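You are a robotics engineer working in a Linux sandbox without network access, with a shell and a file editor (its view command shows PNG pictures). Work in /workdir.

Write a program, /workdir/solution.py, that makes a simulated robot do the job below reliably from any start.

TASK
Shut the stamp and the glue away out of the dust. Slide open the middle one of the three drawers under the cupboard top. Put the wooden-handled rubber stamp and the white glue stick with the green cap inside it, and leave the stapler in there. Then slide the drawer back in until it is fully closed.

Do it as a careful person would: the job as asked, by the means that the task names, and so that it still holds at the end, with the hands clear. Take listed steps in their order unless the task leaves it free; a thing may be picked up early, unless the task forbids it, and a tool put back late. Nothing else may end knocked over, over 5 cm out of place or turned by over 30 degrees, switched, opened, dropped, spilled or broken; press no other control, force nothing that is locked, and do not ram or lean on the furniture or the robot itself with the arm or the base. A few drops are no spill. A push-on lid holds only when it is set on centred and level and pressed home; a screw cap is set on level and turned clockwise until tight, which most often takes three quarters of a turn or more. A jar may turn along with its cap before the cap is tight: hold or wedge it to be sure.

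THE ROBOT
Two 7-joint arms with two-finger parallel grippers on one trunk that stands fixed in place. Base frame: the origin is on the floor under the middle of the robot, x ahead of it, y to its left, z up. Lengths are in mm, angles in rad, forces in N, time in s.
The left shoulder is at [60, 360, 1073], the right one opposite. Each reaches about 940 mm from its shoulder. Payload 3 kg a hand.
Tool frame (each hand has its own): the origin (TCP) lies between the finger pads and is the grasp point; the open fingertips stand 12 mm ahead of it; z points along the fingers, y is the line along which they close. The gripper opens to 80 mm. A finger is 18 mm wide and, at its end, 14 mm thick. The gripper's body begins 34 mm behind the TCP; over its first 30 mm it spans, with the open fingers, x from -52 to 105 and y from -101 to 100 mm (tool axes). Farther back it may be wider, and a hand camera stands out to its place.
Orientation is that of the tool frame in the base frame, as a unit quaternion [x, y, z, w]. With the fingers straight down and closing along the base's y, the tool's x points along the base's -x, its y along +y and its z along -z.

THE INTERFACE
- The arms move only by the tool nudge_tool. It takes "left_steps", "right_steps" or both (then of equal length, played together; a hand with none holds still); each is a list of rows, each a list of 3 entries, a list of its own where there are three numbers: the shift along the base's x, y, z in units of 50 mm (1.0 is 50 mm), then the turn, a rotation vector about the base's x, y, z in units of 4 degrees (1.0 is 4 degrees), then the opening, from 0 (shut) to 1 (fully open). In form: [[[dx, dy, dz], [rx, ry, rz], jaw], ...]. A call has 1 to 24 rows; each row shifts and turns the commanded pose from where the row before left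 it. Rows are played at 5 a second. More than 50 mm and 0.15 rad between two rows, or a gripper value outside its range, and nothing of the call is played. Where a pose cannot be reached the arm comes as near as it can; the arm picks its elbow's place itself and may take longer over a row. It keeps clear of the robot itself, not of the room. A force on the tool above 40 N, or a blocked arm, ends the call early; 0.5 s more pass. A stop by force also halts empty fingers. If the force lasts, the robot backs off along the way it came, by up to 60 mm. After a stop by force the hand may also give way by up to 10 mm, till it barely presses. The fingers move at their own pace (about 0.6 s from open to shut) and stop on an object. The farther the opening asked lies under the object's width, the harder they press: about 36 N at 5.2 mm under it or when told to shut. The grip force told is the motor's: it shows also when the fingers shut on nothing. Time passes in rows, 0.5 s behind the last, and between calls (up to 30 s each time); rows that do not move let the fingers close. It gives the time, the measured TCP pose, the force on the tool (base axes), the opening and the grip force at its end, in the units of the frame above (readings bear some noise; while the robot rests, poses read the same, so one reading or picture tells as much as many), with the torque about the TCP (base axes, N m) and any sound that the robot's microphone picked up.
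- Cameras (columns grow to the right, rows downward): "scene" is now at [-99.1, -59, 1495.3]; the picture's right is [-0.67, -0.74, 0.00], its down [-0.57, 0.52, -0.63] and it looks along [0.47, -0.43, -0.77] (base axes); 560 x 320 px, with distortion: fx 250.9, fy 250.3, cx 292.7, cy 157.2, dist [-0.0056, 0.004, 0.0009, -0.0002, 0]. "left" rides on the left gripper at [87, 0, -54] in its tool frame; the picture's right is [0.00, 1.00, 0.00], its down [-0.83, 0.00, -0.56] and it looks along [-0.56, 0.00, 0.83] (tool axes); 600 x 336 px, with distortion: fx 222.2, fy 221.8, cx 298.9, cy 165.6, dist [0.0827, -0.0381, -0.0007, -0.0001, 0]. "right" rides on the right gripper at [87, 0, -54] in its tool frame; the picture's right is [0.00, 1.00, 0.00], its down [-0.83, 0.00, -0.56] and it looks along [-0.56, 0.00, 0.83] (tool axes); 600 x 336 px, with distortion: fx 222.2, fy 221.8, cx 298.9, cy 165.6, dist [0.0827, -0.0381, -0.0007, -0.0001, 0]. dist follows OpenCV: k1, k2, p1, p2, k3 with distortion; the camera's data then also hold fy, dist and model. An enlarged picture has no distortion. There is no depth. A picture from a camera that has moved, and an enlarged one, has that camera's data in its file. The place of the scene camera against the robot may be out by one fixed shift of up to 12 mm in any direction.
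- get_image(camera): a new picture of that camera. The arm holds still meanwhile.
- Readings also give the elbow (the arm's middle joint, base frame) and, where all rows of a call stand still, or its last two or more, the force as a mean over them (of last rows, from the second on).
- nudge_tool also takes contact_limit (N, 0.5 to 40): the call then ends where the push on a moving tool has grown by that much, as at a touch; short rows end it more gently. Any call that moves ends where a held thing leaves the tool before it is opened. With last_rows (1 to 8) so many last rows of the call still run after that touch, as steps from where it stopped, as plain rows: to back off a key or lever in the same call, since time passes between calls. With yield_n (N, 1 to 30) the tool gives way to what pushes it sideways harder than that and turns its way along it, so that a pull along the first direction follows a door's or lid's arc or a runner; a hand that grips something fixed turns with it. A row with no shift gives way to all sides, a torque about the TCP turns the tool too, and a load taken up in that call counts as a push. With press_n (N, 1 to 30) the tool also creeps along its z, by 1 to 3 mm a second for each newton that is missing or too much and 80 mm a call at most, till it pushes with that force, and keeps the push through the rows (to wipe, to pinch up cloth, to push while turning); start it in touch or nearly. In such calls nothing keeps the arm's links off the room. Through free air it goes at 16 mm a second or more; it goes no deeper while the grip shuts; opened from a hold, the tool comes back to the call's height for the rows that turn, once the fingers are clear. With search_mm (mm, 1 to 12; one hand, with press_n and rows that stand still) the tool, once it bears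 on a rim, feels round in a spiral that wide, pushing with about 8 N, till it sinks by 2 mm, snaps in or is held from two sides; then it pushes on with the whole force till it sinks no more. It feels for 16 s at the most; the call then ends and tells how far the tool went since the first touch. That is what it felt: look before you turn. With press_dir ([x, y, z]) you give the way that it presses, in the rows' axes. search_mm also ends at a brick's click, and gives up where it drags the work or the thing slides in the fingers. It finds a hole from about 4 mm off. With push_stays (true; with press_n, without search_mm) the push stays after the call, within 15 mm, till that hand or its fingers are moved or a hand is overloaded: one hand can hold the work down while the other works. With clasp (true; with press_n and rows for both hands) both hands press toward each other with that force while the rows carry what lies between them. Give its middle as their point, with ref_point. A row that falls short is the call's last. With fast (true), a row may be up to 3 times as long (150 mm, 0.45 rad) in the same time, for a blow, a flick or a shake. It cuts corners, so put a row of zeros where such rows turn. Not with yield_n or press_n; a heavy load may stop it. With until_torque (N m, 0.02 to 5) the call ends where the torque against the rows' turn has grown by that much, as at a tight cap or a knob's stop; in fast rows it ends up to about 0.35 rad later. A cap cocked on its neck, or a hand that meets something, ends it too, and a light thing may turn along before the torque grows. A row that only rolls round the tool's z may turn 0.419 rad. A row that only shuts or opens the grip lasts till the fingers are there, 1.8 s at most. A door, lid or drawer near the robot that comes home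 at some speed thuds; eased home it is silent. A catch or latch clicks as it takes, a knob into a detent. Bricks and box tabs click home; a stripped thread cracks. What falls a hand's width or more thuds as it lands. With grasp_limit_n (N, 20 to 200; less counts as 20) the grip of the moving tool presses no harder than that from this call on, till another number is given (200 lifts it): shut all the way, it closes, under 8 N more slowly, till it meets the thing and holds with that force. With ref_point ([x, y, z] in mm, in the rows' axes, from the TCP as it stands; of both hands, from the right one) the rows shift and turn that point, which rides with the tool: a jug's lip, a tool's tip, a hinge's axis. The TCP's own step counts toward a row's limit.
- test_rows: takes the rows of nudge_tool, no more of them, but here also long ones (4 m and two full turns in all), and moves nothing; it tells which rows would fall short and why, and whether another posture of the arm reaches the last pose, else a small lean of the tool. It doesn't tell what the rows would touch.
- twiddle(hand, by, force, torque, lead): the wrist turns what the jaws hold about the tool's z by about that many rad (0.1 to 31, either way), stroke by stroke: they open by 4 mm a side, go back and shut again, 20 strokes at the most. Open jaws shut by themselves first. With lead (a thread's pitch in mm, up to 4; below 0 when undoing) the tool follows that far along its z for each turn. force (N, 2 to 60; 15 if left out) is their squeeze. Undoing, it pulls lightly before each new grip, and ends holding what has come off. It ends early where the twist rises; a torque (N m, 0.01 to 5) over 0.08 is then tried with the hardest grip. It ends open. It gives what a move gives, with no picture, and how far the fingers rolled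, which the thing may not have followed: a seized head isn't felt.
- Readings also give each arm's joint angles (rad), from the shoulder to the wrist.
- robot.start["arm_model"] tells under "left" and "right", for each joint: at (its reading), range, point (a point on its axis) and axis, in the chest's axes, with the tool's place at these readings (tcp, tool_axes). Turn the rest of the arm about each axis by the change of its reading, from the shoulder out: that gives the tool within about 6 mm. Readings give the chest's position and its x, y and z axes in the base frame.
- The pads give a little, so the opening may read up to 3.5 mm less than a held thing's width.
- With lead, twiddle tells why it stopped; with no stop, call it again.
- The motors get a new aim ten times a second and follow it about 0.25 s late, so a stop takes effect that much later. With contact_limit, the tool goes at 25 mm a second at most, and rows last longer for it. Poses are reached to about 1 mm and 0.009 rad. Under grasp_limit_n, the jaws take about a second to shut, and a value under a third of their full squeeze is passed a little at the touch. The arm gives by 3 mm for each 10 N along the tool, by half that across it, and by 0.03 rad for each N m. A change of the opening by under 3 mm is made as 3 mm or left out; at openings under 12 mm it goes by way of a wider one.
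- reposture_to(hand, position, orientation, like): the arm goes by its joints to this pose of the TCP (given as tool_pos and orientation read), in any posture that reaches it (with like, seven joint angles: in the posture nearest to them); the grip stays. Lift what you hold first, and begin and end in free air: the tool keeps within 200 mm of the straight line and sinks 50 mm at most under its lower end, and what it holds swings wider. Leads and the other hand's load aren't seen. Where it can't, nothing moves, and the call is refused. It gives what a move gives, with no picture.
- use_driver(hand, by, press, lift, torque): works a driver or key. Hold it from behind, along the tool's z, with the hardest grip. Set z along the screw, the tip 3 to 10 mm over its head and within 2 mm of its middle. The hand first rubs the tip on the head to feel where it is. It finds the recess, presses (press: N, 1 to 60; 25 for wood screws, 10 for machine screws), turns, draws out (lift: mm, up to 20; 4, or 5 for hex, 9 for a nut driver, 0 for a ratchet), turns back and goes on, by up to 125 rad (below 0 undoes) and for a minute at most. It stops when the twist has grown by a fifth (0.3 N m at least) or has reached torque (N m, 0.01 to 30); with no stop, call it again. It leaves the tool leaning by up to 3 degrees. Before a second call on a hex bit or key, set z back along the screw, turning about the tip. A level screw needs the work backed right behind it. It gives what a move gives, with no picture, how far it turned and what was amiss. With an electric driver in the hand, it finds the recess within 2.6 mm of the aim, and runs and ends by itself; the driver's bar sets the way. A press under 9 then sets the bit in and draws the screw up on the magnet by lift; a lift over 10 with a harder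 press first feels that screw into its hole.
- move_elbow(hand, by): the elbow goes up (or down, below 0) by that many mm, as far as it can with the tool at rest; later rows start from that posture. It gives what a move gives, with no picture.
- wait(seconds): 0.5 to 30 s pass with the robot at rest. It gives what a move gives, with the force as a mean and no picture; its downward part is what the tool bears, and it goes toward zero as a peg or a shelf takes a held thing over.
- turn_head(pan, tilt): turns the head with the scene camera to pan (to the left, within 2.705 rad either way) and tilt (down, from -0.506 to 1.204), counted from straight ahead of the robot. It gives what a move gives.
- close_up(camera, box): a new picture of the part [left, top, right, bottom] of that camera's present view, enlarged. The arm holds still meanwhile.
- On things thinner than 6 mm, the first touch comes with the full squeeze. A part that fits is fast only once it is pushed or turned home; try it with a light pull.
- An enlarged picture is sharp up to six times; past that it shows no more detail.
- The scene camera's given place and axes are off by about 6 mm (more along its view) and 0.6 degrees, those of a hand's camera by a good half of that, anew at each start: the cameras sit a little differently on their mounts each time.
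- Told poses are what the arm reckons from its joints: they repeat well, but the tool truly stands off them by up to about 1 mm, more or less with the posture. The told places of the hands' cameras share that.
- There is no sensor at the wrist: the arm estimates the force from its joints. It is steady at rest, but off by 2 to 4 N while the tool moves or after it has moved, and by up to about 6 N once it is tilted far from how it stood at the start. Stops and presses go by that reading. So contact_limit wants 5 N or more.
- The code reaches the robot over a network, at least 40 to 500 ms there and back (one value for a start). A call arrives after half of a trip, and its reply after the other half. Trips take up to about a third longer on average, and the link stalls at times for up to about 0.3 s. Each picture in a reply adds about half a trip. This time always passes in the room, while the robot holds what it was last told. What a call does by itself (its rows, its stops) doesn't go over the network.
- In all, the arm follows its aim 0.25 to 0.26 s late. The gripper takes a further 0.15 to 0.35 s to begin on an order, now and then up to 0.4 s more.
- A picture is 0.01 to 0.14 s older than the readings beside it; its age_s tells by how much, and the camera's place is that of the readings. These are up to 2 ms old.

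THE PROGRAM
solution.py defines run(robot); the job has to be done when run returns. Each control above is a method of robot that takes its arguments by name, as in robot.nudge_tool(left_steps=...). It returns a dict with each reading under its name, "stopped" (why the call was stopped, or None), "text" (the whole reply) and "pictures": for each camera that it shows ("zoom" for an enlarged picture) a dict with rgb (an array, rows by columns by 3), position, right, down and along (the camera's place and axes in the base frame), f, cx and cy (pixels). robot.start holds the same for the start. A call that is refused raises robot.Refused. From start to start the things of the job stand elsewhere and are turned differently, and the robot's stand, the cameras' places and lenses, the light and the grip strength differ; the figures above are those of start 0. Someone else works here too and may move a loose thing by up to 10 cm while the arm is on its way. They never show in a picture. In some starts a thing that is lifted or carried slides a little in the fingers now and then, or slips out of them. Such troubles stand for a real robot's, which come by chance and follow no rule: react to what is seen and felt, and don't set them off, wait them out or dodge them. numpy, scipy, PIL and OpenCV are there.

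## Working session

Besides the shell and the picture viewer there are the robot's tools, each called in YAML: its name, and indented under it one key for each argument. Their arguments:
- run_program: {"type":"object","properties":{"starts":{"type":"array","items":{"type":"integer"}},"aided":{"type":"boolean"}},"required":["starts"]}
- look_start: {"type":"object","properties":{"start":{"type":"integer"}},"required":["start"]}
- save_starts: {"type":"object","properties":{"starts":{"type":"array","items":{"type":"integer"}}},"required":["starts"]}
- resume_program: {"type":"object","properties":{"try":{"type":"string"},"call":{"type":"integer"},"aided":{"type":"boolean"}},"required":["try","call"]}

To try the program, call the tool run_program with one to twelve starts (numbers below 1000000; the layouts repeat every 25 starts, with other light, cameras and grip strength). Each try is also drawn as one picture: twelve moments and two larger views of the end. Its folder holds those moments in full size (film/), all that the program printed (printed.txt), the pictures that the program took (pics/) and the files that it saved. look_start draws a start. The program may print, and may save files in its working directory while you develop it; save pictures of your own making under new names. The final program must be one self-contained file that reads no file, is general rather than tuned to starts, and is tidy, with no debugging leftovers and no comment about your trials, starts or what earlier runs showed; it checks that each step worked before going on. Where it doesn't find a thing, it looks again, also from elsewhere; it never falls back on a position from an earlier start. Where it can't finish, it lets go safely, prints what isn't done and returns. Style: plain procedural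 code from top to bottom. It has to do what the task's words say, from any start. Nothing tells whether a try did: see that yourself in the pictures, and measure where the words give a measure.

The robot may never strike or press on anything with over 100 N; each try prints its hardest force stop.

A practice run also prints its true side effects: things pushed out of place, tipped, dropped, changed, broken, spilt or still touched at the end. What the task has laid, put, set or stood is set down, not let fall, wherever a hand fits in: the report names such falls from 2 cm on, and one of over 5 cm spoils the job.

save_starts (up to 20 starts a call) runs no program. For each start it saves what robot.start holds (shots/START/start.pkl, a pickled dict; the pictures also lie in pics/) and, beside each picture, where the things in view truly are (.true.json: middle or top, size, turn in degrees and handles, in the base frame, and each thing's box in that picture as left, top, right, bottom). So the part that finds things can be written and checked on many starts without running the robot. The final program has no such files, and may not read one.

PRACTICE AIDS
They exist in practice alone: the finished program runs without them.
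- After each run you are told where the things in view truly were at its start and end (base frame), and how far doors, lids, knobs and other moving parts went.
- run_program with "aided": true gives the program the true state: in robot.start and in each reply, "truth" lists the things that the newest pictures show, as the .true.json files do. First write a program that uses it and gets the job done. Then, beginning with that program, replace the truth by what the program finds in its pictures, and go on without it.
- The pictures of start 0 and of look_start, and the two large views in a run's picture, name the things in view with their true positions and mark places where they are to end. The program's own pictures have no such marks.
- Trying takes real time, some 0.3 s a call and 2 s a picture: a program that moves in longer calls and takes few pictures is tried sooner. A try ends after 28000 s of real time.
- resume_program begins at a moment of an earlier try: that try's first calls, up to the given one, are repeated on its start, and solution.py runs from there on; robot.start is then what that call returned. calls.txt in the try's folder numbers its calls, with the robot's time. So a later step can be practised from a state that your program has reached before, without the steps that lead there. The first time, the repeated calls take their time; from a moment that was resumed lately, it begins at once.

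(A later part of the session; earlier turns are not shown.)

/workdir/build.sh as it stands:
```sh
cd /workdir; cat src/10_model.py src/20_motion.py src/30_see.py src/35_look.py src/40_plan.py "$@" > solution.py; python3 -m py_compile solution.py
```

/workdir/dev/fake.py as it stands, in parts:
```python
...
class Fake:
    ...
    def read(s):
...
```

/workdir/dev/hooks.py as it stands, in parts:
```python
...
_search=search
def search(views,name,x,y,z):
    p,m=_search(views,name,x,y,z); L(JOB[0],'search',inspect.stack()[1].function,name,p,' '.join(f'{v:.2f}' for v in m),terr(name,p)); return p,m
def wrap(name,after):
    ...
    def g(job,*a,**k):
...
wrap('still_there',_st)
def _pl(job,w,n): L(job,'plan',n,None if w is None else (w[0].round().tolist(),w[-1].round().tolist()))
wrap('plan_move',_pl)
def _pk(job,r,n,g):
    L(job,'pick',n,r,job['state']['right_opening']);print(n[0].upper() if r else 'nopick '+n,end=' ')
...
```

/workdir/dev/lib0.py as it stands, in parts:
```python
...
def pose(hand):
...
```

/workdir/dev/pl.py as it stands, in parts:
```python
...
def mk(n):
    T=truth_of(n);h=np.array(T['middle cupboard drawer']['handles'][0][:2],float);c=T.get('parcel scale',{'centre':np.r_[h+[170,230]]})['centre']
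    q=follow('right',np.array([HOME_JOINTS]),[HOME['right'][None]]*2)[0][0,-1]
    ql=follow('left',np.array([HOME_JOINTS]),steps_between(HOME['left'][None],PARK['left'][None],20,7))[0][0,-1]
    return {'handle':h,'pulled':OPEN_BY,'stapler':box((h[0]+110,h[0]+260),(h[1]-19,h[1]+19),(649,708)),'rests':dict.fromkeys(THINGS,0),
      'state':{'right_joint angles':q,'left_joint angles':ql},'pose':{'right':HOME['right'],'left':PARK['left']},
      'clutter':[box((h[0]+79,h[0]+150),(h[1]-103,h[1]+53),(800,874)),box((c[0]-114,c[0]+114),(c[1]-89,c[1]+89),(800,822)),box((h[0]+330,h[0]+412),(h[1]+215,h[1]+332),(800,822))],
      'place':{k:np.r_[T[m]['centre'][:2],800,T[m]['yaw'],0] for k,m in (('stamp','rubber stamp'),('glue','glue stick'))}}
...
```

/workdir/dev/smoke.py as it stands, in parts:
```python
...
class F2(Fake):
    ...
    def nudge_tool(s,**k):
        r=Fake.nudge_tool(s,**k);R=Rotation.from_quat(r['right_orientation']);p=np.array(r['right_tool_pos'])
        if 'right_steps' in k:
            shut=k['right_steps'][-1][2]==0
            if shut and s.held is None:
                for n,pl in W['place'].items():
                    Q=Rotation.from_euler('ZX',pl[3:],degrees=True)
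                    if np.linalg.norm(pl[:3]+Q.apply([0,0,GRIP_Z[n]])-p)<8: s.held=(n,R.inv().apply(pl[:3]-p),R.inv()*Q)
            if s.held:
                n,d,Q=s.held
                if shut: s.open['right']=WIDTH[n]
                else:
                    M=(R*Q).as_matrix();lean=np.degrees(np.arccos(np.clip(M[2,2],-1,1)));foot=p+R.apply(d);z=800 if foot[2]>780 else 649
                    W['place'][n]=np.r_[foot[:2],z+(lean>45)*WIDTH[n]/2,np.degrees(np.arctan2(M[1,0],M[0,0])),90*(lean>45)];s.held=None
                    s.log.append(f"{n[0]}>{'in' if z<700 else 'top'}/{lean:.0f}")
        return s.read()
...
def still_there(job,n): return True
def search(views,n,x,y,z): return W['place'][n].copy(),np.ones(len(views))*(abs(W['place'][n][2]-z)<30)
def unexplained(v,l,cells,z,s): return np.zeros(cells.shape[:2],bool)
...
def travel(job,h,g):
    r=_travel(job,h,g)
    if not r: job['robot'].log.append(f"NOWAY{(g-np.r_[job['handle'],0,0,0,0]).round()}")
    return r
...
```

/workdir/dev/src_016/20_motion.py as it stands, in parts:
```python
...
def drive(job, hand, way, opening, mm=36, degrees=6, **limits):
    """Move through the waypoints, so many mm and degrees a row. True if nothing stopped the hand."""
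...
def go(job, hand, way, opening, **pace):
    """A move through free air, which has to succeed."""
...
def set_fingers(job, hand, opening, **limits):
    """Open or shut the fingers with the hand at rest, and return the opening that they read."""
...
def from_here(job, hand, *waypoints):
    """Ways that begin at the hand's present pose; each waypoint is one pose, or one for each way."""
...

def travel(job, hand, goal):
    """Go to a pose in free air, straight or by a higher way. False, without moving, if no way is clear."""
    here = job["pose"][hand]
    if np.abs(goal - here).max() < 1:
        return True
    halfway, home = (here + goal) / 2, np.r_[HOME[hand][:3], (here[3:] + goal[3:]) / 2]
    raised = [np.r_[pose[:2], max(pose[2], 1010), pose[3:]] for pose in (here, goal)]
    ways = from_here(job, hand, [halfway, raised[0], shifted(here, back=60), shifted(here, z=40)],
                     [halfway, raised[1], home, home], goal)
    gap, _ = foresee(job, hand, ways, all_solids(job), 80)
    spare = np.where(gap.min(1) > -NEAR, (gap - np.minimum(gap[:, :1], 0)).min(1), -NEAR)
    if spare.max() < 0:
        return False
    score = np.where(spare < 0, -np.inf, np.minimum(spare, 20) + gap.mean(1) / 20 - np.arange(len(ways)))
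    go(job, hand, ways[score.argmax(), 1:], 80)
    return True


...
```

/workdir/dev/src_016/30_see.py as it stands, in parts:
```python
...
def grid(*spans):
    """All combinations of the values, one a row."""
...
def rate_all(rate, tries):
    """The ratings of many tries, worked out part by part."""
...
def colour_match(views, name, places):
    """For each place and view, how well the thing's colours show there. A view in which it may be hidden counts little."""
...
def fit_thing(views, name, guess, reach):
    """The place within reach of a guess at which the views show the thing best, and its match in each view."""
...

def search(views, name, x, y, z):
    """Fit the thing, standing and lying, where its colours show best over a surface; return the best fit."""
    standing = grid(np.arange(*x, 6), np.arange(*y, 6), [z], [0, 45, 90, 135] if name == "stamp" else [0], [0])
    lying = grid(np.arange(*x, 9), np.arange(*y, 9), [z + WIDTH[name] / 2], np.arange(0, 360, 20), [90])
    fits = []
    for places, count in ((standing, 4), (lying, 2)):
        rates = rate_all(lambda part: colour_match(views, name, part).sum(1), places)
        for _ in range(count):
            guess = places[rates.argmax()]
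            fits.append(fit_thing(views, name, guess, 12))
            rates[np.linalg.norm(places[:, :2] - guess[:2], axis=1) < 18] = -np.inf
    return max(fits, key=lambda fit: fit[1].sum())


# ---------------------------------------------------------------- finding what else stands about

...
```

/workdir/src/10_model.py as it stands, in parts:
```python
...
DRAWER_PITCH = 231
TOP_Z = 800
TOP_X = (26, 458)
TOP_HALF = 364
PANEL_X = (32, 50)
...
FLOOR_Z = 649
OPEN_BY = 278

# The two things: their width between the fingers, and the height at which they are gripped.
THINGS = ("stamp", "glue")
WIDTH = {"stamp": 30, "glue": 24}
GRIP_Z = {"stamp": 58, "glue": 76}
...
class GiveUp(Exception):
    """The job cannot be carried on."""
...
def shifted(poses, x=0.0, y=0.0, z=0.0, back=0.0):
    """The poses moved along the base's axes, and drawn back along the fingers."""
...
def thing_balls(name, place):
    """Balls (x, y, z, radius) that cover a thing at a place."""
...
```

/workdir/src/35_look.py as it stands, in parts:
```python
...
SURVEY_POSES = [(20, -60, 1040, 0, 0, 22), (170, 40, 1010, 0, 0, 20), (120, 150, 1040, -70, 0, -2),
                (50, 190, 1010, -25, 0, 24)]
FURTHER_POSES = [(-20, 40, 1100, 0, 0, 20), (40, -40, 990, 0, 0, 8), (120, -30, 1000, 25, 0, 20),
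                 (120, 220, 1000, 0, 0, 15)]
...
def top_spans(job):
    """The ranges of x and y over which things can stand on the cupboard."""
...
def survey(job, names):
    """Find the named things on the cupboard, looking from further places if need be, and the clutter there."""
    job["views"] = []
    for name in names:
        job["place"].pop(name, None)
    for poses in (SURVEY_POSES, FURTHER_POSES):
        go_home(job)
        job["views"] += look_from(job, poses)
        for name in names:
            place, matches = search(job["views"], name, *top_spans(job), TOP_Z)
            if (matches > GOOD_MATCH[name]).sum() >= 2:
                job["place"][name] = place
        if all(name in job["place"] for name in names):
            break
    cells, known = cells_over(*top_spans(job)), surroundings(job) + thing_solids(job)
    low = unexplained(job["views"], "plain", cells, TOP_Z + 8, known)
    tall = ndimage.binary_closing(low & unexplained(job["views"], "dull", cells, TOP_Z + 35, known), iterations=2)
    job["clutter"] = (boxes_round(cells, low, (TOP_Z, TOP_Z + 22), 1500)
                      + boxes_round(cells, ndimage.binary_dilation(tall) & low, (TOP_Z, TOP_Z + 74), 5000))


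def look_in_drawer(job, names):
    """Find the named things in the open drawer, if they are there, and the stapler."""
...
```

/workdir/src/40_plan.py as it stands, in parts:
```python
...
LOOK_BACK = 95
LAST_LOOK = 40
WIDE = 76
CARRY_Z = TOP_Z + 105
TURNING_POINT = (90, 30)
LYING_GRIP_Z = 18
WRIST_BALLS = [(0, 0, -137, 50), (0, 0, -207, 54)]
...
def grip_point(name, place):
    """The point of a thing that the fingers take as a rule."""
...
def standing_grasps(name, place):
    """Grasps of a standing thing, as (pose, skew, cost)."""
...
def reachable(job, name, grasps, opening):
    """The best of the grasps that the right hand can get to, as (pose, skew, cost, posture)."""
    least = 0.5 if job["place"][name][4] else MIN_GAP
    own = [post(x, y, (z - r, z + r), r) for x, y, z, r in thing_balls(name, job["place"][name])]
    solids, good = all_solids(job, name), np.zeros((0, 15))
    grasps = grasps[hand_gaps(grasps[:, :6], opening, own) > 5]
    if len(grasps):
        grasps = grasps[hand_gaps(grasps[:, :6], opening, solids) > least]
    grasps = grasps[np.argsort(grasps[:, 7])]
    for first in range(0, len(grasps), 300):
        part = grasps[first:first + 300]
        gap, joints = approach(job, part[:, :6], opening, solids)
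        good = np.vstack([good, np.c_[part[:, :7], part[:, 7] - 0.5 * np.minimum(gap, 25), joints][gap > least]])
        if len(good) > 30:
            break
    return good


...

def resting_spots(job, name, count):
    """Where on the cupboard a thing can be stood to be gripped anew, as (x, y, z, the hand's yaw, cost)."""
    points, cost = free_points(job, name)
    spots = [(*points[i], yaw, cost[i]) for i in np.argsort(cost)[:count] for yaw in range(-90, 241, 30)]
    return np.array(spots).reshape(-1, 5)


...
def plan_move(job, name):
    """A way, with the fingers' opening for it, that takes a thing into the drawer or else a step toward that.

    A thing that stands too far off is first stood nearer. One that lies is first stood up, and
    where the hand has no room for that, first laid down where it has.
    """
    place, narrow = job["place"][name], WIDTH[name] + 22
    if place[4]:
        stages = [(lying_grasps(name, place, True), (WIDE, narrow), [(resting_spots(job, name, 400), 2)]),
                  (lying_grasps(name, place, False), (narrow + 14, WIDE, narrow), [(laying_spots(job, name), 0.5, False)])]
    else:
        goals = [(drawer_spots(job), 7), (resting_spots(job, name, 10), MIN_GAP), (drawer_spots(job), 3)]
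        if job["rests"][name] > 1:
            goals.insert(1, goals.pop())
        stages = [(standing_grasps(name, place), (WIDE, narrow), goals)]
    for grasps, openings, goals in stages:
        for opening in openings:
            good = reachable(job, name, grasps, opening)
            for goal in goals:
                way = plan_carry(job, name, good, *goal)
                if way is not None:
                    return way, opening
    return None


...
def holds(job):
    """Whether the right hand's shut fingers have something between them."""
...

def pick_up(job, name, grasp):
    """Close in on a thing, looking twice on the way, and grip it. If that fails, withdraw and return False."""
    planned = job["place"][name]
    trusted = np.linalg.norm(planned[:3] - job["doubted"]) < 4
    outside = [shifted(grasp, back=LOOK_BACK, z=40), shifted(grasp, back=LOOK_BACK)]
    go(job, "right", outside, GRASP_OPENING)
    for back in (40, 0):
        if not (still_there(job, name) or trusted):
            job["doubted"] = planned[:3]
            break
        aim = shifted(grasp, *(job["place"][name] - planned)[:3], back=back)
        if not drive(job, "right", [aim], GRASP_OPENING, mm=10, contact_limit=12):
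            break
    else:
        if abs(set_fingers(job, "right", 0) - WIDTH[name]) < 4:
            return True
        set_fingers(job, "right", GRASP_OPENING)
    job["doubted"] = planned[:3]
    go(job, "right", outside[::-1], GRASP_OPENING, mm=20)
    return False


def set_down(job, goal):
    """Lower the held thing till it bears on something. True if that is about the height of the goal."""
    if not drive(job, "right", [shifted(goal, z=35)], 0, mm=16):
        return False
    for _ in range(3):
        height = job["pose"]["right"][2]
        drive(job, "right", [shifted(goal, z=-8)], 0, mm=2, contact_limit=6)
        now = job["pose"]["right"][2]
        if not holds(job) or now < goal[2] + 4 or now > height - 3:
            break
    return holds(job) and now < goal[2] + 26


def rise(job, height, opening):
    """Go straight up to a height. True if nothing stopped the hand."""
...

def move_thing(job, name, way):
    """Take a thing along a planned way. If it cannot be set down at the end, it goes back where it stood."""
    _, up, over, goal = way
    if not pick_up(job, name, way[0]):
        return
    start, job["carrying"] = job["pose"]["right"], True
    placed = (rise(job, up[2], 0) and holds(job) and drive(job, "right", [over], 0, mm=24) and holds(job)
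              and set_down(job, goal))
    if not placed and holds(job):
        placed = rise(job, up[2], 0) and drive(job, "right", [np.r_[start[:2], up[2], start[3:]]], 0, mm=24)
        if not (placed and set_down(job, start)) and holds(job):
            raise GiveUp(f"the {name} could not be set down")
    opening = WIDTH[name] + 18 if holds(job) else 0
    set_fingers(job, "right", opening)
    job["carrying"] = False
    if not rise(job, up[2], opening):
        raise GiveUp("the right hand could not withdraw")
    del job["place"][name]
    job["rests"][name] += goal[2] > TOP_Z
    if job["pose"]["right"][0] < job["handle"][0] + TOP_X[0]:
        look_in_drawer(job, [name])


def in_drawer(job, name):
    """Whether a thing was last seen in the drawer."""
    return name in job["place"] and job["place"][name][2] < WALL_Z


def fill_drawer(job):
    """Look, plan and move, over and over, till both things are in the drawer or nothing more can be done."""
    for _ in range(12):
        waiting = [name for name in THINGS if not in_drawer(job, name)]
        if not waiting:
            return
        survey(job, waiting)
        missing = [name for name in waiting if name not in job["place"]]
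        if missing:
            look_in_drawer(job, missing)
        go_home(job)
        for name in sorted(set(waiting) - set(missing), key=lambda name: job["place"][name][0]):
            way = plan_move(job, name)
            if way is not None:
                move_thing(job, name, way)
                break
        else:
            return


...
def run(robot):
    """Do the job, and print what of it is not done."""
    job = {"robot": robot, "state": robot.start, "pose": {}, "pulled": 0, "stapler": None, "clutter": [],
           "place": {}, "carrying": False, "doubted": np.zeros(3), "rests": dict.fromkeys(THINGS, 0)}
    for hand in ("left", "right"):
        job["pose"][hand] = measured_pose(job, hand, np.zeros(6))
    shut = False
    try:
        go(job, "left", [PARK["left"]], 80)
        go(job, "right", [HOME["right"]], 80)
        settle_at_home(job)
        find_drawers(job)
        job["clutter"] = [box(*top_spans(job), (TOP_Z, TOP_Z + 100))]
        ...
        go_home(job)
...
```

```bash
cd /workdir; python3 - <<'EOF'
s=open('src/40_plan.py').read()
a=s.index("def pick_up(");b=s.index("def set_down")
s=s[:a]+'''def pick_up(job, name, grasp, opening):
    """Close in on a thing, looking twice on the way, and grip it. If that fails, withdraw and return False."""
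    planned = job["place"][name]
    trusted = np.linalg.norm(planned[:3] - job["doubted"]) < 4
    outside = [shifted(grasp, back=LOOK_BACK, z=40), shifted(grasp, back=LOOK_BACK)]
    go(job, "right", outside, WIDE)
    for back, width in ((LAST_LOOK, WIDE), (0, opening)):
        if not (still_there(job, name) or trusted):
            break
        if width < WIDE:
            set_fingers(job, "right", width)
        aim = shifted(grasp, *(grip_point(name, job["place"][name]) - grip_point(name, planned)), back=back)
        if not drive(job, "right", [aim], width, mm=10, contact_limit=12):
            job["failed"].append(grasp)
            break
    else:
        if abs(set_fingers(job, "right", 0) - WIDTH[name]) < 4 or planned[4] and holds(job):
            return True
        job["failed"].append(grasp)
        set_fingers(job, "right", width)
    job["doubted"] = planned[:3]
    go(job, "right", outside[::-1], width, mm=20)
    return False


'''+s[b:]
a=s.index("def move_thing(");b=s.index("def in_drawer")
s=s[:a]+'''def move_thing(job, name, way, opening):
    """Take a thing along a planned way. If it cannot be set down at the end, it goes back where it was."""
    grasp, *aloft, goal = way
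    if not pick_up(job, name, grasp, opening):
        return
    start, height, job["carrying"] = job["pose"]["right"], aloft[0][2], True
    placed = (rise(job, height, 0) and holds(job) and drive(job, "right", aloft[1:], 0, mm=24) and holds(job)
              and set_down(job, goal))
    if not placed and holds(job):
        back = aloft[-2:0:-1] + [np.r_[start[:2], height, start[3:]]]
        if not (rise(job, height, 0) and drive(job, "right", back, 0, mm=24) and set_down(job, start)) and holds(job):
            raise GiveUp(f"the {name} could not be set down")
        job["failed"].append(grasp)
    opening = job["state"]["right_opening"] + 18 if holds(job) else 0
    set_fingers(job, "right", opening)
    job["carrying"] = False
    if not rise(job, height, opening):
        raise GiveUp("the right hand could not withdraw")
    job["rests"][name] += goal[2] > TOP_Z and not job["place"][name][4]
    del job["place"][name]
    if job["pose"]["right"][0] < job["handle"][0] + TOP_X[0]:
        look_in_drawer(job, [name])


'''+s[b:]
s=s.replace('''            way = plan_move(job, name)
            if way is not None:
                move_thing(job, name, way)''','''            plan = plan_move(job, name)
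            if plan is not None:
                move_thing(job, name, *plan)''')
s=s.replace('''"doubted": np.zeros(3), "rests"''','''"doubted": np.zeros(3), "failed": [], "rests"''')
s=s.replace('''    grasps = grasps[np.argsort(grasps[:, 7])]
''','''    for failed in job["failed"]:
        grasps[:, 7] += 150 * (np.linalg.norm(grasps[:, :6] - failed, axis=1) < 20)
    grasps = grasps[np.argsort(grasps[:, 7])]
''')
s=s.replace("for _ in range(12):\n        waiting","for _ in range(14):\n        waiting")
open('src/40_plan.py','w').write(s)
s=open('src/35_look.py').read()
s=s.replace('''    for poses in (SURVEY_POSES, FURTHER_POSES):''','''    for poses, heights in ((SURVEY_POSES, [TOP_Z]), (FURTHER_POSES, [TOP_Z, SCALE_Z])):''')
s=s.replace('''            place, matches = search(job["views"], name, *top_spans(job), TOP_Z)
''','''            place, matches = search(job["views"], name, *top_spans(job), *heights)
''')
open('src/35_look.py','w').write(s)
s=open('src/30_see.py').read()
s=s.replace('''def search(views, name, x, y, z):
    """Fit the thing, standing and lying, where its colours show best over a surface; return the best fit."""''','''def search(views, name, x, y, *heights):
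    """Fit the thing, standing and lying, where its colours show best on level surfaces; return the best fit."""''')
s=s.replace('''    standing = grid(np.arange(*x, 6), np.arange(*y, 6), [z], [0, 45, 90, 135] if name == "stamp" else [0], [0])
    lying = grid(np.arange(*x, 9), np.arange(*y, 9), [z + WIDTH[name] / 2], np.arange(0, 360, 20), [90])
    fits = []
    for places, count in ((standing, 4), (lying, 2)):
        rates = rate_all(lambda part: colour_match(views, name, part).sum(1), places)
        for _ in range(count):
            guess = places[rates.argmax()]
            fits.append(fit_thing(views, name, guess, 12))
            rates[np.linalg.norm(places[:, :2] - guess[:2], axis=1) < 18] = -np.inf
''','''    fits = []
    for z in heights:
        standing = grid(np.arange(*x, 6), np.arange(*y, 6), [z], [0, 45, 90, 135] if name == "stamp" else [0], [0])
        lying = grid(np.arange(*x, 9), np.arange(*y, 9), [z + WIDTH[name] / 2], np.arange(0, 360, 20), [90])
        for places, count in ((standing, 4), (lying, 2)):
            rates = rate_all(lambda part: colour_match(views, name, part).sum(1), places)
            for _ in range(count):
                guess = places[rates.argmax()]
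                fits.append(fit_thing(views, name, guess, 12))
                rates[np.linalg.norm(places[:, :2] - guess[:2], axis=1) < 18] = -np.inf
''')
open('src/30_see.py','w').write(s)
s=open('src/10_model.py').read()
s=s.replace("TOP_Z = 800\n","TOP_Z = 800\nSCALE_Z = 818\n");open('src/10_model.py','w').write(s)
s=open('dev/hooks.py').read()
s=s.replace("def search(views,name,x,y,z):\n    p,m=_search(views,name,x,y,z)","def search(views,name,x,y,*z):\n    p,m=_search(views,name,x,y,*z)")
s=s.replace("(w[0].round().tolist(),w[-1].round().tolist())","(w[0][0].round().tolist(),w[0][-1].round().tolist(),len(w[0]),w[1])").replace("def _pk(job,r,n,g):","def _pk(job,r,n,g,o):")
open('dev/hooks.py','w').write(s)
s=open('dev/smoke.py').read()
s=s.replace("def search(views,n,x,y,z):","def search(views,n,x,y,z,*more):")
s=s.replace('''                    if np.linalg.norm(pl[:3]+Q.apply([0,0,GRIP_Z[n]])-p)<8: s.held=(n,R.inv().apply(pl[:3]-p),R.inv()*Q)''','''                    if np.linalg.norm(thing_balls(n,pl)[:,:3]-p,axis=1).min()<16:
                        foot=pl[:3]
                        if pl[4] and (n=='glue' or np.linalg.norm(grip_point(n,pl)-p)>12):
                            y=R.apply([0,1,0]);sk=(np.degrees(np.arctan2(-y[0],y[1]))-pl[3]-90*(n=='glue')+90)%180-90;Z=Rotation.from_euler('Z',sk,degrees=True);foot=p+Z.apply(foot-p);Q=Z*Q
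                        s.held=(n,R.inv().apply(foot-p),R.inv()*Q)''')
open('dev/smoke.py','w').write(s)
EOF
sed -i "s/'rests':dict/'failed':[],'rests':dict/" dev/pl.py
export OMP_NUM_THREADS=1; time (timeout 570 python3 dev/smoke.py lie=glue 0 1 2 3 4 5 6 7 8 9 10 11 12 13 14 15 16 17 18 19 > /tmp/a 2>&1 & timeout 570 python3 dev/smoke.py lie=stamp 0 1 2 3 4 5 6 7 8 9 10 11 12 13 14 15 16 17 18 19 >/tmp/b 2>&1; wait); cut -c1-190 /tmp/a; echo; cut -c1-190 /tmp/b
```

```text
0 [242. -60. 229.] g>top/90 g>top/0 g>in/0 s>in/0 sim 254 cpu 10
1 [319.  -6.  15.] s>in/0 g>top/90 g>top/0 g>in/0 sim 249 cpu 11
2 [302.   8. 293.] g>top/0 g>in/0 s>top/0 s>in/0 sim 256 cpu 9
3 [207. -25.  10.] g>top/90 s>in/0 g>top/90 g>top/0 g>in/0 sim 313 cpu 12
4 [246. 172. 359.] s>in/0 g>top/0 g>in/0 sim 216 cpu 9
5 [ 325. -100.  189.] s>in/0 g>top/90 g>top/0 g>in/0 sim 251 cpu 22
6 [101. 181. 336.] g>top/0 g>in/0 s>in/0 sim 219 cpu 7
7 [315.  37. 206.] s>in/0 g>top/90 g>top/0 g>in/0 sim 265 cpu 9
8 [309.   1. 214.] s>in/0 g>top/0 g>in/0 sim 217 cpu 8
9 [296. 111. 141.] s>in/0 g>top/90 g>top/0 g>in/0 sim 246 cpu 14
10 [346.  30.  82.] s>in/0 g>top/90 g>top/90 g>top/0 g>in/0 sim 290 cpu 12
11 [248. -87.  30.] g>top/90 NOWAY[ -89.  -25. 1060.    0.    0.    0.] s>in/0 g>top/0 g>in/0 sim 257 cpu 11
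12 [190.  33. 121.] g>top/0 g>in/0 s>top/0 s>in/0 sim 254 cpu 9
13 [149. 102. 146.] g>top/0 NOWAY[ -89.   25. 1060.    0.    0.    0.] g>in/0 s>in/0 sim 211 cpu 7
14 [ 335. -122.  108.] s>in/0 g>top/90 g>top/0 g>in/0 sim 251 cpu 10
15 [ 89.  92. 131.] NOWAY[ 120.  150. 1040.  -70.    0.   -2.] g>top/90 NOWAY[ 120.  150. 1040.  -70.    0.   -2.] g>top/0 NOWAY[-239.   25. 1060.    0.    0.    0.] NOWAY[ 120.  150. 1040. 
16 [ 76. 107. 124.] g>top/0 NOWAY[-189.  -25. 1060.    0.    0.    0.] g>in/0 s>in/0 sim 223 cpu 7
Not done: the stamp was not seen in the drawer.
17 [ 193. -125.  348.] g>top/90 g>top/90 g>top/0 g>in/0 sim 251 cpu 16
18 [192. -33.  93.] g>top/90 s>in/0 g>top/0 g>in/0 sim 268 cpu 10
19 [216.  44. 104.] g>top/90 g>top/0 g>in/0 s>in/0 sim 248 cpu 9

0 [352.  45. 229.] g>in/0 s>top/0 s>in/0 sim 221 cpu 10
1 [198. -91.  15.] s>top/90 s>top/0 s>in/0 g>in/0 sim 258 cpu 13
2 [351. 137. 293.] g>in/0 s>top/0 s>in/0 sim 222 cpu 8
3 [282. -48. 218.] g>in/0 s>top/0 s>in/0 sim 225 cpu 6
4 [174. 149. 294.] s>top/90 g>in/0 s>top/0 s>in/0 sim 243 cpu 11
5 [220. -75. 309.] s>top/90 s>top/0 s>in/0 g>in/0 sim 253 cpu 9
6 [202. -47. 108.] g>in/0 s>top/0 NOWAY[ -89.  -75. 1060.    0.    0.    0.] s>in/0 sim 217 cpu 9
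7 [244.  17.  10.] s>top/0 s>in/0 g>in/0 sim 225 cpu 6
8 [208.  52. 241.] s>top/90 s>top/90 s>top/0 s>in/0 g>in/0 sim 288 cpu 13
9 [ 56. 168.  82.] s>top/0 s>in/0 g>in/0 sim 219 cpu 9
10 [282. -26.  30.] s>top/90 s>top/0 s>in/0 g>in/0 sim 270 cpu 9
11 [277.  28. 283.] g>in/0 s>top/90 s>top/0 s>in/0 sim 256 cpu 13
12 [407.  44. 316.] g>in/0 s>top/0 s>in/0 sim 219 cpu 8
13 [224.  73. 121.] g>in/0 s>top/90 s>top/0 s>in/0 sim 251 cpu 13
14 [283. -16. 162.] s>top/0 NOWAY[ -89.   75. 1060.    0.    0.    0.] s>in/0 g>in/0 sim 216 cpu 5
Not done: the stamp was not seen in the drawer.
15 [223. -11.  83.] NOWAY[ 120.  150. 1040.  -70.    0.   -2.] g>in/0 NOWAY[ 120.  150. 1040.  -70.    0.   -2.] sim 112 cpu 3
16 [205. 122. 146.] g>in/0 s>top/90 s>top/0 s>in/0 sim 265 cpu 10
17 [339. 170.  33.] g>in/0 s>top/90 s>top/0 s>in/0 sim 261 cpu 8
18 [286.  86. 108.] g>in/0 s>top/90 s>top/0 s>in/0 sim 247 cpu 8
19 [268. -16.  72.] g>in/0 s>top/90 s>top/0 s>in/0 sim 261 cpu 10
real	3m29.164s
user	6m15.173s
sys	0m9.969s
```

```bash
cd /workdir; cat > dev/p9.py <<'EOF'
exec(open('/workdir/dev/pl.py').read())
for n in map(int,sys.argv[1:]):
    job=mk(n);h=job['handle'];job['place'].pop('glue');k='stamp'
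    for o in (76,52):
        good=reachable(job,k,standing_grasps(k,job['place'][k]),o);print(n,o,len(good),good[:,[3,5,7]].round().tolist())
    print(resting_spots(job,k,10)[::12,[0,1,4]]-np.r_[h,0]);print(plan_move(job,k))
EOF
python3 dev/p9.py 17; grep -n "15 \[" /tmp/a | cut -c1-600
```

```text
17 76 3 [[180.0, -53.0, -4.0], [195.0, -45.0, -11.0], [210.0, -45.0, -6.0]]
17 52 3 [[180.0, -53.0, -4.0], [195.0, -45.0, -11.0], [210.0, -45.0, -6.0]]
[[238.   20.  283.1]
 [218.   20.  284.3]
 [238.    0.  284.8]
 [218.    0.  285.9]
 [238.  -20.  286.5]
 [218.  -20.  287.5]
 [238.  -40.  288.3]
 [218.  -40.  289.2]
 [238.  -60.  290.1]
 [218.  -60.  291. ]]
None
16:15 [ 89.  92. 131.] NOWAY[ 120.  150. 1040.  -70.    0.   -2.] g>top/90 NOWAY[ 120.  150. 1040.  -70.    0.   -2.] g>top/0 NOWAY[-239.   25. 1060.    0.    0.    0.] NOWAY[ 120.  150. 1040.  -70.    0.   -2.] g>in/0 NOWAY[ 120.  150. 1040.  -70.    0.   -2.] s>in/0 sim 213 cpu 8
```

```bash
cd /workdir; python3 - <<'EOF'
s=open('src/40_plan.py').read()
s=s.replace('''def resting_spots(job, name, count):''','''def resting_spots(job, name):''')
s=s.replace('''    spots = [(*points[i], yaw, cost[i]) for i in np.argsort(cost)[:count] for yaw in range(-90, 241, 30)]
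    return np.array(spots).reshape(-1, 5)
''','''    return np.vstack([np.c_[points, np.full(len(points), yaw), cost] for yaw in range(-90, 241, 30)])
''')
s=s.replace("resting_spots(job, name, 400)","resting_spots(job, name)").replace("resting_spots(job, name, 10)","resting_spots(job, name)")
s=s.replace("TURNING_POINT = (90, 30)\n","")
open('src/40_plan.py','w').write(s)
s=open('src/10_model.py').read()
s=s.replace("OPEN_BY = 278\n","OPEN_BY = 278\nTURNING_POINT = (90, 30)\n");open('src/10_model.py','w').write(s)
s=open('src/20_motion.py').read()
s=s.replace('''    ways = from_here(job, hand, [halfway, raised[0], shifted(here, back=60), shifted(here, z=40)],
                     [halfway, raised[1], home, home], goal)
''','''    turning = [np.r_[job["handle"] + TURNING_POINT, 1000, pose[3:]] for pose in (here, goal)]
    ways = from_here(job, hand, [halfway, raised[0], shifted(here, back=60), shifted(here, z=40), turning[0]],
                     [halfway, raised[1], home, home, turning[1]], goal)
''').replace("straight or by a higher way","straight or by a detour")
open('src/20_motion.py','w').write(s)
s=open('dev/smoke.py').read()
s=s.replace('''f"NOWAY{(g-np.r_[job['handle'],0,0,0,0]).round()}"''','''f"NOWAY{(job['pose'][h]-np.r_[job['handle'],0,0,0,0]).round()}" if g[2]==1060 else "x"''')
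open('dev/smoke.py','w').write(s)
EOF
export OMP_NUM_THREADS=1; A="0 1 2 3 4 5 6 7 8 9 10 11 12 13 14 15 16 17 18 19"; time (timeout 570 python3 dev/smoke.py $A > /tmp/a 2>&1 & timeout 570 python3 dev/smoke.py move=stamp $A >/tmp/b 2>&1; wait); cut -c1-190 /tmp/a; echo; cut -c1-190 /tmp/b
```

```text
0 g>in/0 s>in/0 sim 184 cpu 5
1 s>in/0 g>in/0 sim 184 cpu 5
2 g>in/0 s>top/0 s>in/0 sim 218 cpu 7
3 g>in/0 s>in/0 sim 191 cpu 5
4 s>in/0 g>in/0 sim 181 cpu 6
5 s>in/0 g>in/0 sim 183 cpu 5
6 g>in/0 s>in/0 sim 183 cpu 6
7 s>in/0 g>in/0 sim 187 cpu 5
8 s>in/0 g>in/0 sim 182 cpu 5
9 s>in/0 g>in/0 sim 181 cpu 6
10 s>in/0 g>in/0 sim 191 cpu 5
11 g>in/0 s>in/0 sim 189 cpu 6
12 g>in/0 s>top/0 s>in/0 sim 208 cpu 7
13 g>in/0 s>in/0 sim 181 cpu 7
14 s>in/0 g>in/0 sim 186 cpu 6
15 x g>in/0 x s>in/0 sim 152 cpu 4
16 g>in/0 s>in/0 sim 189 cpu 5
17 g>in/0 s>top/0 s>in/0 sim 222 cpu 6
18 g>in/0 s>in/0 sim 186 cpu 4
19 g>in/0 s>in/0 sim 185 cpu 7

0 [347.  87. 229.] g>in/0 s>in/0 sim 190 cpu 6
1 [ 236. -178.    6.] s>in/0 g>in/0 sim 189 cpu 6
2 [343.  65. 218.] g>in/0 s>in/0 sim 187 cpu 4
3 [299. -85. 337.] g>in/0 s>top/0 s>in/0 sim 222 cpu 6
4 [222.  95.  63.] s>in/0 g>in/0 sim 180 cpu 6
5 [183. -56. 108.] s>in/0 g>in/0 sim 185 cpu 5
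6 [ 277. -107.  175.] g>in/0 s>in/0 sim 187 cpu 6
7 [191.  -9. 129.] s>in/0 g>in/0 sim 190 cpu 5
8 [252. -23.  30.] s>in/0 g>in/0 sim 186 cpu 5
9 [ 88. 138.  86.] s>in/0 g>in/0 sim 182 cpu 6
10 [287.  17. 287.] s>in/0 g>in/0 sim 188 cpu 4
11 [291.  71. 146.] g>in/0 s>in/0 sim 181 cpu 5
12 [382. 120. 209.] g>in/0 s>in/0 sim 188 cpu 4
13 [282.  52.  72.] g>in/0 s>in/0 sim 183 cpu 7
14 [218. -86.  38.] s>in/0 g>in/0 sim 186 cpu 5
Not done: the stamp was not seen in the drawer.
15 [290. -30. 159.] x g>in/0 x sim 112 cpu 3
16 [122. 143. 342.] g>in/0 s>in/0 sim 182 cpu 6
17 [332.  88. 149.] g>in/0 s>in/0 sim 189 cpu 4
18 [326.  78. 334.] g>in/0 s>in/0 sim 188 cpu 4
19 [365. -26. 311.] g>in/0 s>top/0 s>in/0 sim 223 cpu 8
real	1m53.028s
user	3m32.888s
sys	0m4.720s
```

```bash
cd /workdir; sh build.sh dev/hooks.py; python3 -c "import solution"; rm -f log.txt
```

```text
(no output)
```

run_program:
  starts: [27,42,44]
  aided: true

```text
start 27: the program ran to its end; ended at 309 s after 130 calls; force stops 0; side effects: none; picture: runs/017_start27/film.png
truly, at the start (base frame, mm): middle cupboard drawer middle [761.0, -245.0, 685.0], slid to 0.0 (shut 0.0, open 290.0); rubber stamp middle [930.0, -108.0, 839.0], turned -148.0 degrees; glue stick middle [881.0, -237.0, 848.0], turned -34.0 degrees; parcel scale tare button middle [621.0, -75.0, 819.0], slid to -0.0 (shut 0.0, open 2.0); parcel scale middle [707.0, -20.0, 809.0], turned -90.0 degrees; tape dispenser middle [690.0, -270.0, 836.0], turned -90.0 degrees; desk lamp middle [831.0, -500.0, 1028.0], turned -90.0 degrees; left cupboard drawer middle [759.0, -11.0, 685.0], slid to 0.0 (shut 0.0, open 290.0); right cupboard drawer middle [759.0, -479.0, 685.0], slid to 0.0 (shut 0.0, open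 290.0)
truly, at the end (base frame, mm): middle cupboard drawer middle [761.0, -245.0, 685.0], slid to -0.0 (shut 0.0, open 290.0); rubber stamp middle [994.0, -120.0, 839.0], turned -135.0 degrees; parcel scale tare button middle [621.0, -75.0, 819.0], slid to -0.0 (shut 0.0, open 2.0); tape dispenser middle [690.0, -270.0, 836.0], turned -90.0 degrees; parcel scale middle [707.0, -20.0, 809.0], turned -90.0 degrees
truly, parts that move: middle cupboard drawer slides from 0 (shut) to 290 (open) mm: 0 at the start, 0 to 278.1 on the way, -0 at the end; parcel scale tare button slides from 0 (shut) to 2 (open) mm: -0 at the start, -0 to -0 on the way, -0 at the end; left cupboard drawer slides from 0 (shut) to 290 (open) mm: 0 at the start, 0 to 0 on the way, 0 at the end; right cupboard drawer slides from 0 (shut) to 290 (open) mm: 0 at the start, 0 to 0 on the way, 0 at the end; left cupboard door turns from 0 (shut) to 90 (open) degrees: 0 at the start, 0 to 0 on the way, 0 at the end; right cupboard door turns from 0 (shut) to 90 (open) degrees: 0 at the start, 0 to 0 on the way, 0 at the end; stapler arm turns from 0 (shut) to 9 (open) degrees: -0 at the start, -0 to -0 on the way, -0 at the end; desk lamp switch slides from 0 (shut) to 2 (open) mm: -0 at the start, -0 to -0 on the way, -0 at the end
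G in+0; S   STOP 198.9 ['drive', 'rise', 'move_thing'] [929.0, -105.2, 961.1] stopped in row 7 (right hand): the held thing left the tool; the commanded pose is now the measured one
  STOP 199.7 ['set_fingers', 'move_thing', 'fill_drawer'] [929.0, -105.2, 960.9] stopped in row 1 (right hand): the held thing left the tool; the commanded pose is now the measured one
shut True 0.2 t 305
Not done: the stamp was not seen in the drawer.

start 42: the program ran to its end; ended at 336 s after 153 calls; force stops 0; side effects: none; picture: runs/017_start42/film.png
truly, at the start (base frame, mm): middle cupboard drawer middle [761.0, -245.0, 685.0], slid to 0.0 (shut 0.0, open 290.0); rubber stamp middle [918.0, -75.0, 839.0], turned 140.0 degrees; glue stick middle [772.0, -370.0, 848.0], turned -95.0 degrees; parcel scale tare button middle [654.0, -122.0, 819.0], slid to -0.0 (shut 0.0, open 2.0); parcel scale middle [740.0, -67.0, 809.0], turned -90.0 degrees; tape dispenser middle [690.0, -270.0, 836.0], turned -90.0 degrees; left cupboard drawer middle [759.0, -11.0, 685.0], slid to 0.0 (shut 0.0, open 290.0); ink pad middle [950.0, 30.0, 807.0], turned -90.0 degrees
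truly, at the end (base frame, mm): middle cupboard drawer middle [761.0, -245.0, 685.0], slid to -0.0 (shut 0.0, open 290.0); rubber stamp middle [756.0, -303.0, 688.0], turned 171.0 degrees; glue stick middle [756.0, -189.0, 697.0], turned 55.0 degrees; parcel scale tare button middle [654.0, -122.0, 819.0], slid to -0.0 (shut 0.0, open 2.0); tape dispenser middle [690.0, -270.0, 836.0], turned -90.0 degrees; parcel scale middle [740.0, -67.0, 809.0], turned -90.0 degrees
truly, parts that move: middle cupboard drawer slides from 0 (shut) to 290 (open) mm: 0 at the start, 0 to 279.8 on the way, -0 at the end; parcel scale tare button slides from 0 (shut) to 2 (open) mm: -0 at the start, -0 to -0 on the way, -0 at the end; left cupboard drawer slides from 0 (shut) to 290 (open) mm: 0 at the start, 0 to 0 on the way, 0 at the end; right cupboard drawer slides from 0 (shut) to 290 (open) mm: 0 at the start, 0 to 0 on the way, 0 at the end; left cupboard door turns from 0 (shut) to 90 (open) degrees: 0 at the start, 0 to 0 on the way, 0 at the end; right cupboard door turns from 0 (shut) to 90 (open) degrees: 0 at the start, 0 to 0 on the way, 0 at the end; stapler arm turns from 0 (shut) to 9 (open) degrees: -0 at the start, -0 to -0 on the way, -0 at the end; desk lamp switch slides from 0 (shut) to 2 (open) mm: -0 at the start, -0 to -0 on the way, -0 at the end
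G in-0; S rest+2; S in-1; shut True 0.9 t 333

start 44: the program ran to its end; ended at 381 s after 188 calls; force stops 0; side effects: glue stick was dropped, not set down; glue stick was let fall 20 cm into its place; picture: runs/017_start44/film.png
truly, at the start (base frame, mm): middle cupboard drawer middle [711.0, -145.0, 685.0], slid to 0.0 (shut 0.0, open 290.0); rubber stamp middle [797.0, -161.0, 839.0], turned -92.0 degrees; glue stick middle [745.0, -101.0, 848.0], turned 65.0 degrees; parcel scale tare button middle [639.0, 25.0, 819.0], slid to -0.0 (shut 0.0, open 2.0); parcel scale middle [725.0, 80.0, 809.0], turned -90.0 degrees; tape dispenser middle [640.0, -170.0, 836.0], turned -90.0 degrees; left cupboard drawer middle [709.0, 89.0, 685.0], slid to 0.0 (shut 0.0, open 290.0); ink pad middle [900.0, 130.0, 807.0], turned -90.0 degrees; desk lamp middle [781.0, -400.0, 1028.0], turned -90.0 degrees; owl pouch middle [727.0, 386.0, 759.0], its own corners [[614.0, 468.0, 762.0], [609.0, 322.0, 766.0], [649.0, 297.0, 761.0], [914.0, 381.0, 762.0]], 98% lying open; right cupboard drawer middle [709.0, -379.0, 685.0], slid to 0.0 (shut 0.0, open 290.0); desk lamp switch middle [853.0, -447.0, 822.0], slid to -0.0 (shut 0.0, open 2.0)
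truly, at the end (base frame, mm): middle cupboard drawer middle [711.0, -145.0, 685.0], slid to -0.0 (shut 0.0, open 290.0); rubber stamp middle [761.0, -169.0, 816.0], turned -138.0 degrees; glue stick middle [697.0, -194.0, 662.0], turned 78.0 degrees; tape dispenser middle [640.0, -170.0, 836.0], turned -90.0 degrees; parcel scale tare button middle [639.0, 25.0, 819.0], slid to -0.0 (shut 0.0, open 2.0)
truly, parts that move: middle cupboard drawer slides from 0 (shut) to 290 (open) mm: 0 at the start, 0 to 276.8 on the way, -0 at the end; parcel scale tare button slides from 0 (shut) to 2 (open) mm: -0 at the start, -0 to -0 on the way, -0 at the end; left cupboard drawer slides from 0 (shut) to 290 (open) mm: 0 at the start, 0 to 0 on the way, 0 at the end; right cupboard drawer slides from 0 (shut) to 290 (open) mm: 0 at the start, 0 to 0 on the way, 0 at the end; desk lamp switch slides from 0 (shut) to 2 (open) mm: -0 at the start, -0 to -0 on the way, -0 at the end; left cupboard door turns from 0 (shut) to 90 (open) degrees: 0 at the start, 0 to 0 on the way, 0 at the end; right cupboard door turns from 0 (shut) to 90 (open) degrees: 0 at the start, 0 to 0 on the way, 0 at the end; stapler arm turns from 0 (shut) to 9 (open) degrees: -0 at the start, -0 to -0 on the way, -0 at the end
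G   STOP 118.4 ['drive', 'rise', 'move_thing'] [744.6, -101.2, 934.7] stopped in row 4 (right hand): the held thing left the tool; the commanded pose is now the measured one
G   STOP 165.4 ['drive', 'set_down', 'g'] [428.3, -204.9, 906.5] stopped in row 5 (right hand): the held thing left the tool; the commanded pose is now the measured one
  SOUND 165.4 ['drive', 'set_down', 'g'] ['heard: thud']
in+182 FAILED; S   STOP 220.4 ['drive', 'move_thing', 'fill_drawer'] [697.5, -144.0, 964.2] stopped in row 12 (right hand): the held thing left the tool; the commanded pose is now the measured one
  MOVED 260 g rubber stamp [726.0, -92.0, 816.0] [724.0, -97.0, 816.0] 89
S   STOP 262.2 ['drive', 'rise', 'move_thing'] [716.4, -77.1, 921.7] stopped in row 7 (right hand): the held thing left the tool; the commanded pose is now the measured one
shut True 0.1 t 378
Not done: the stamp was not seen in the drawer.
```

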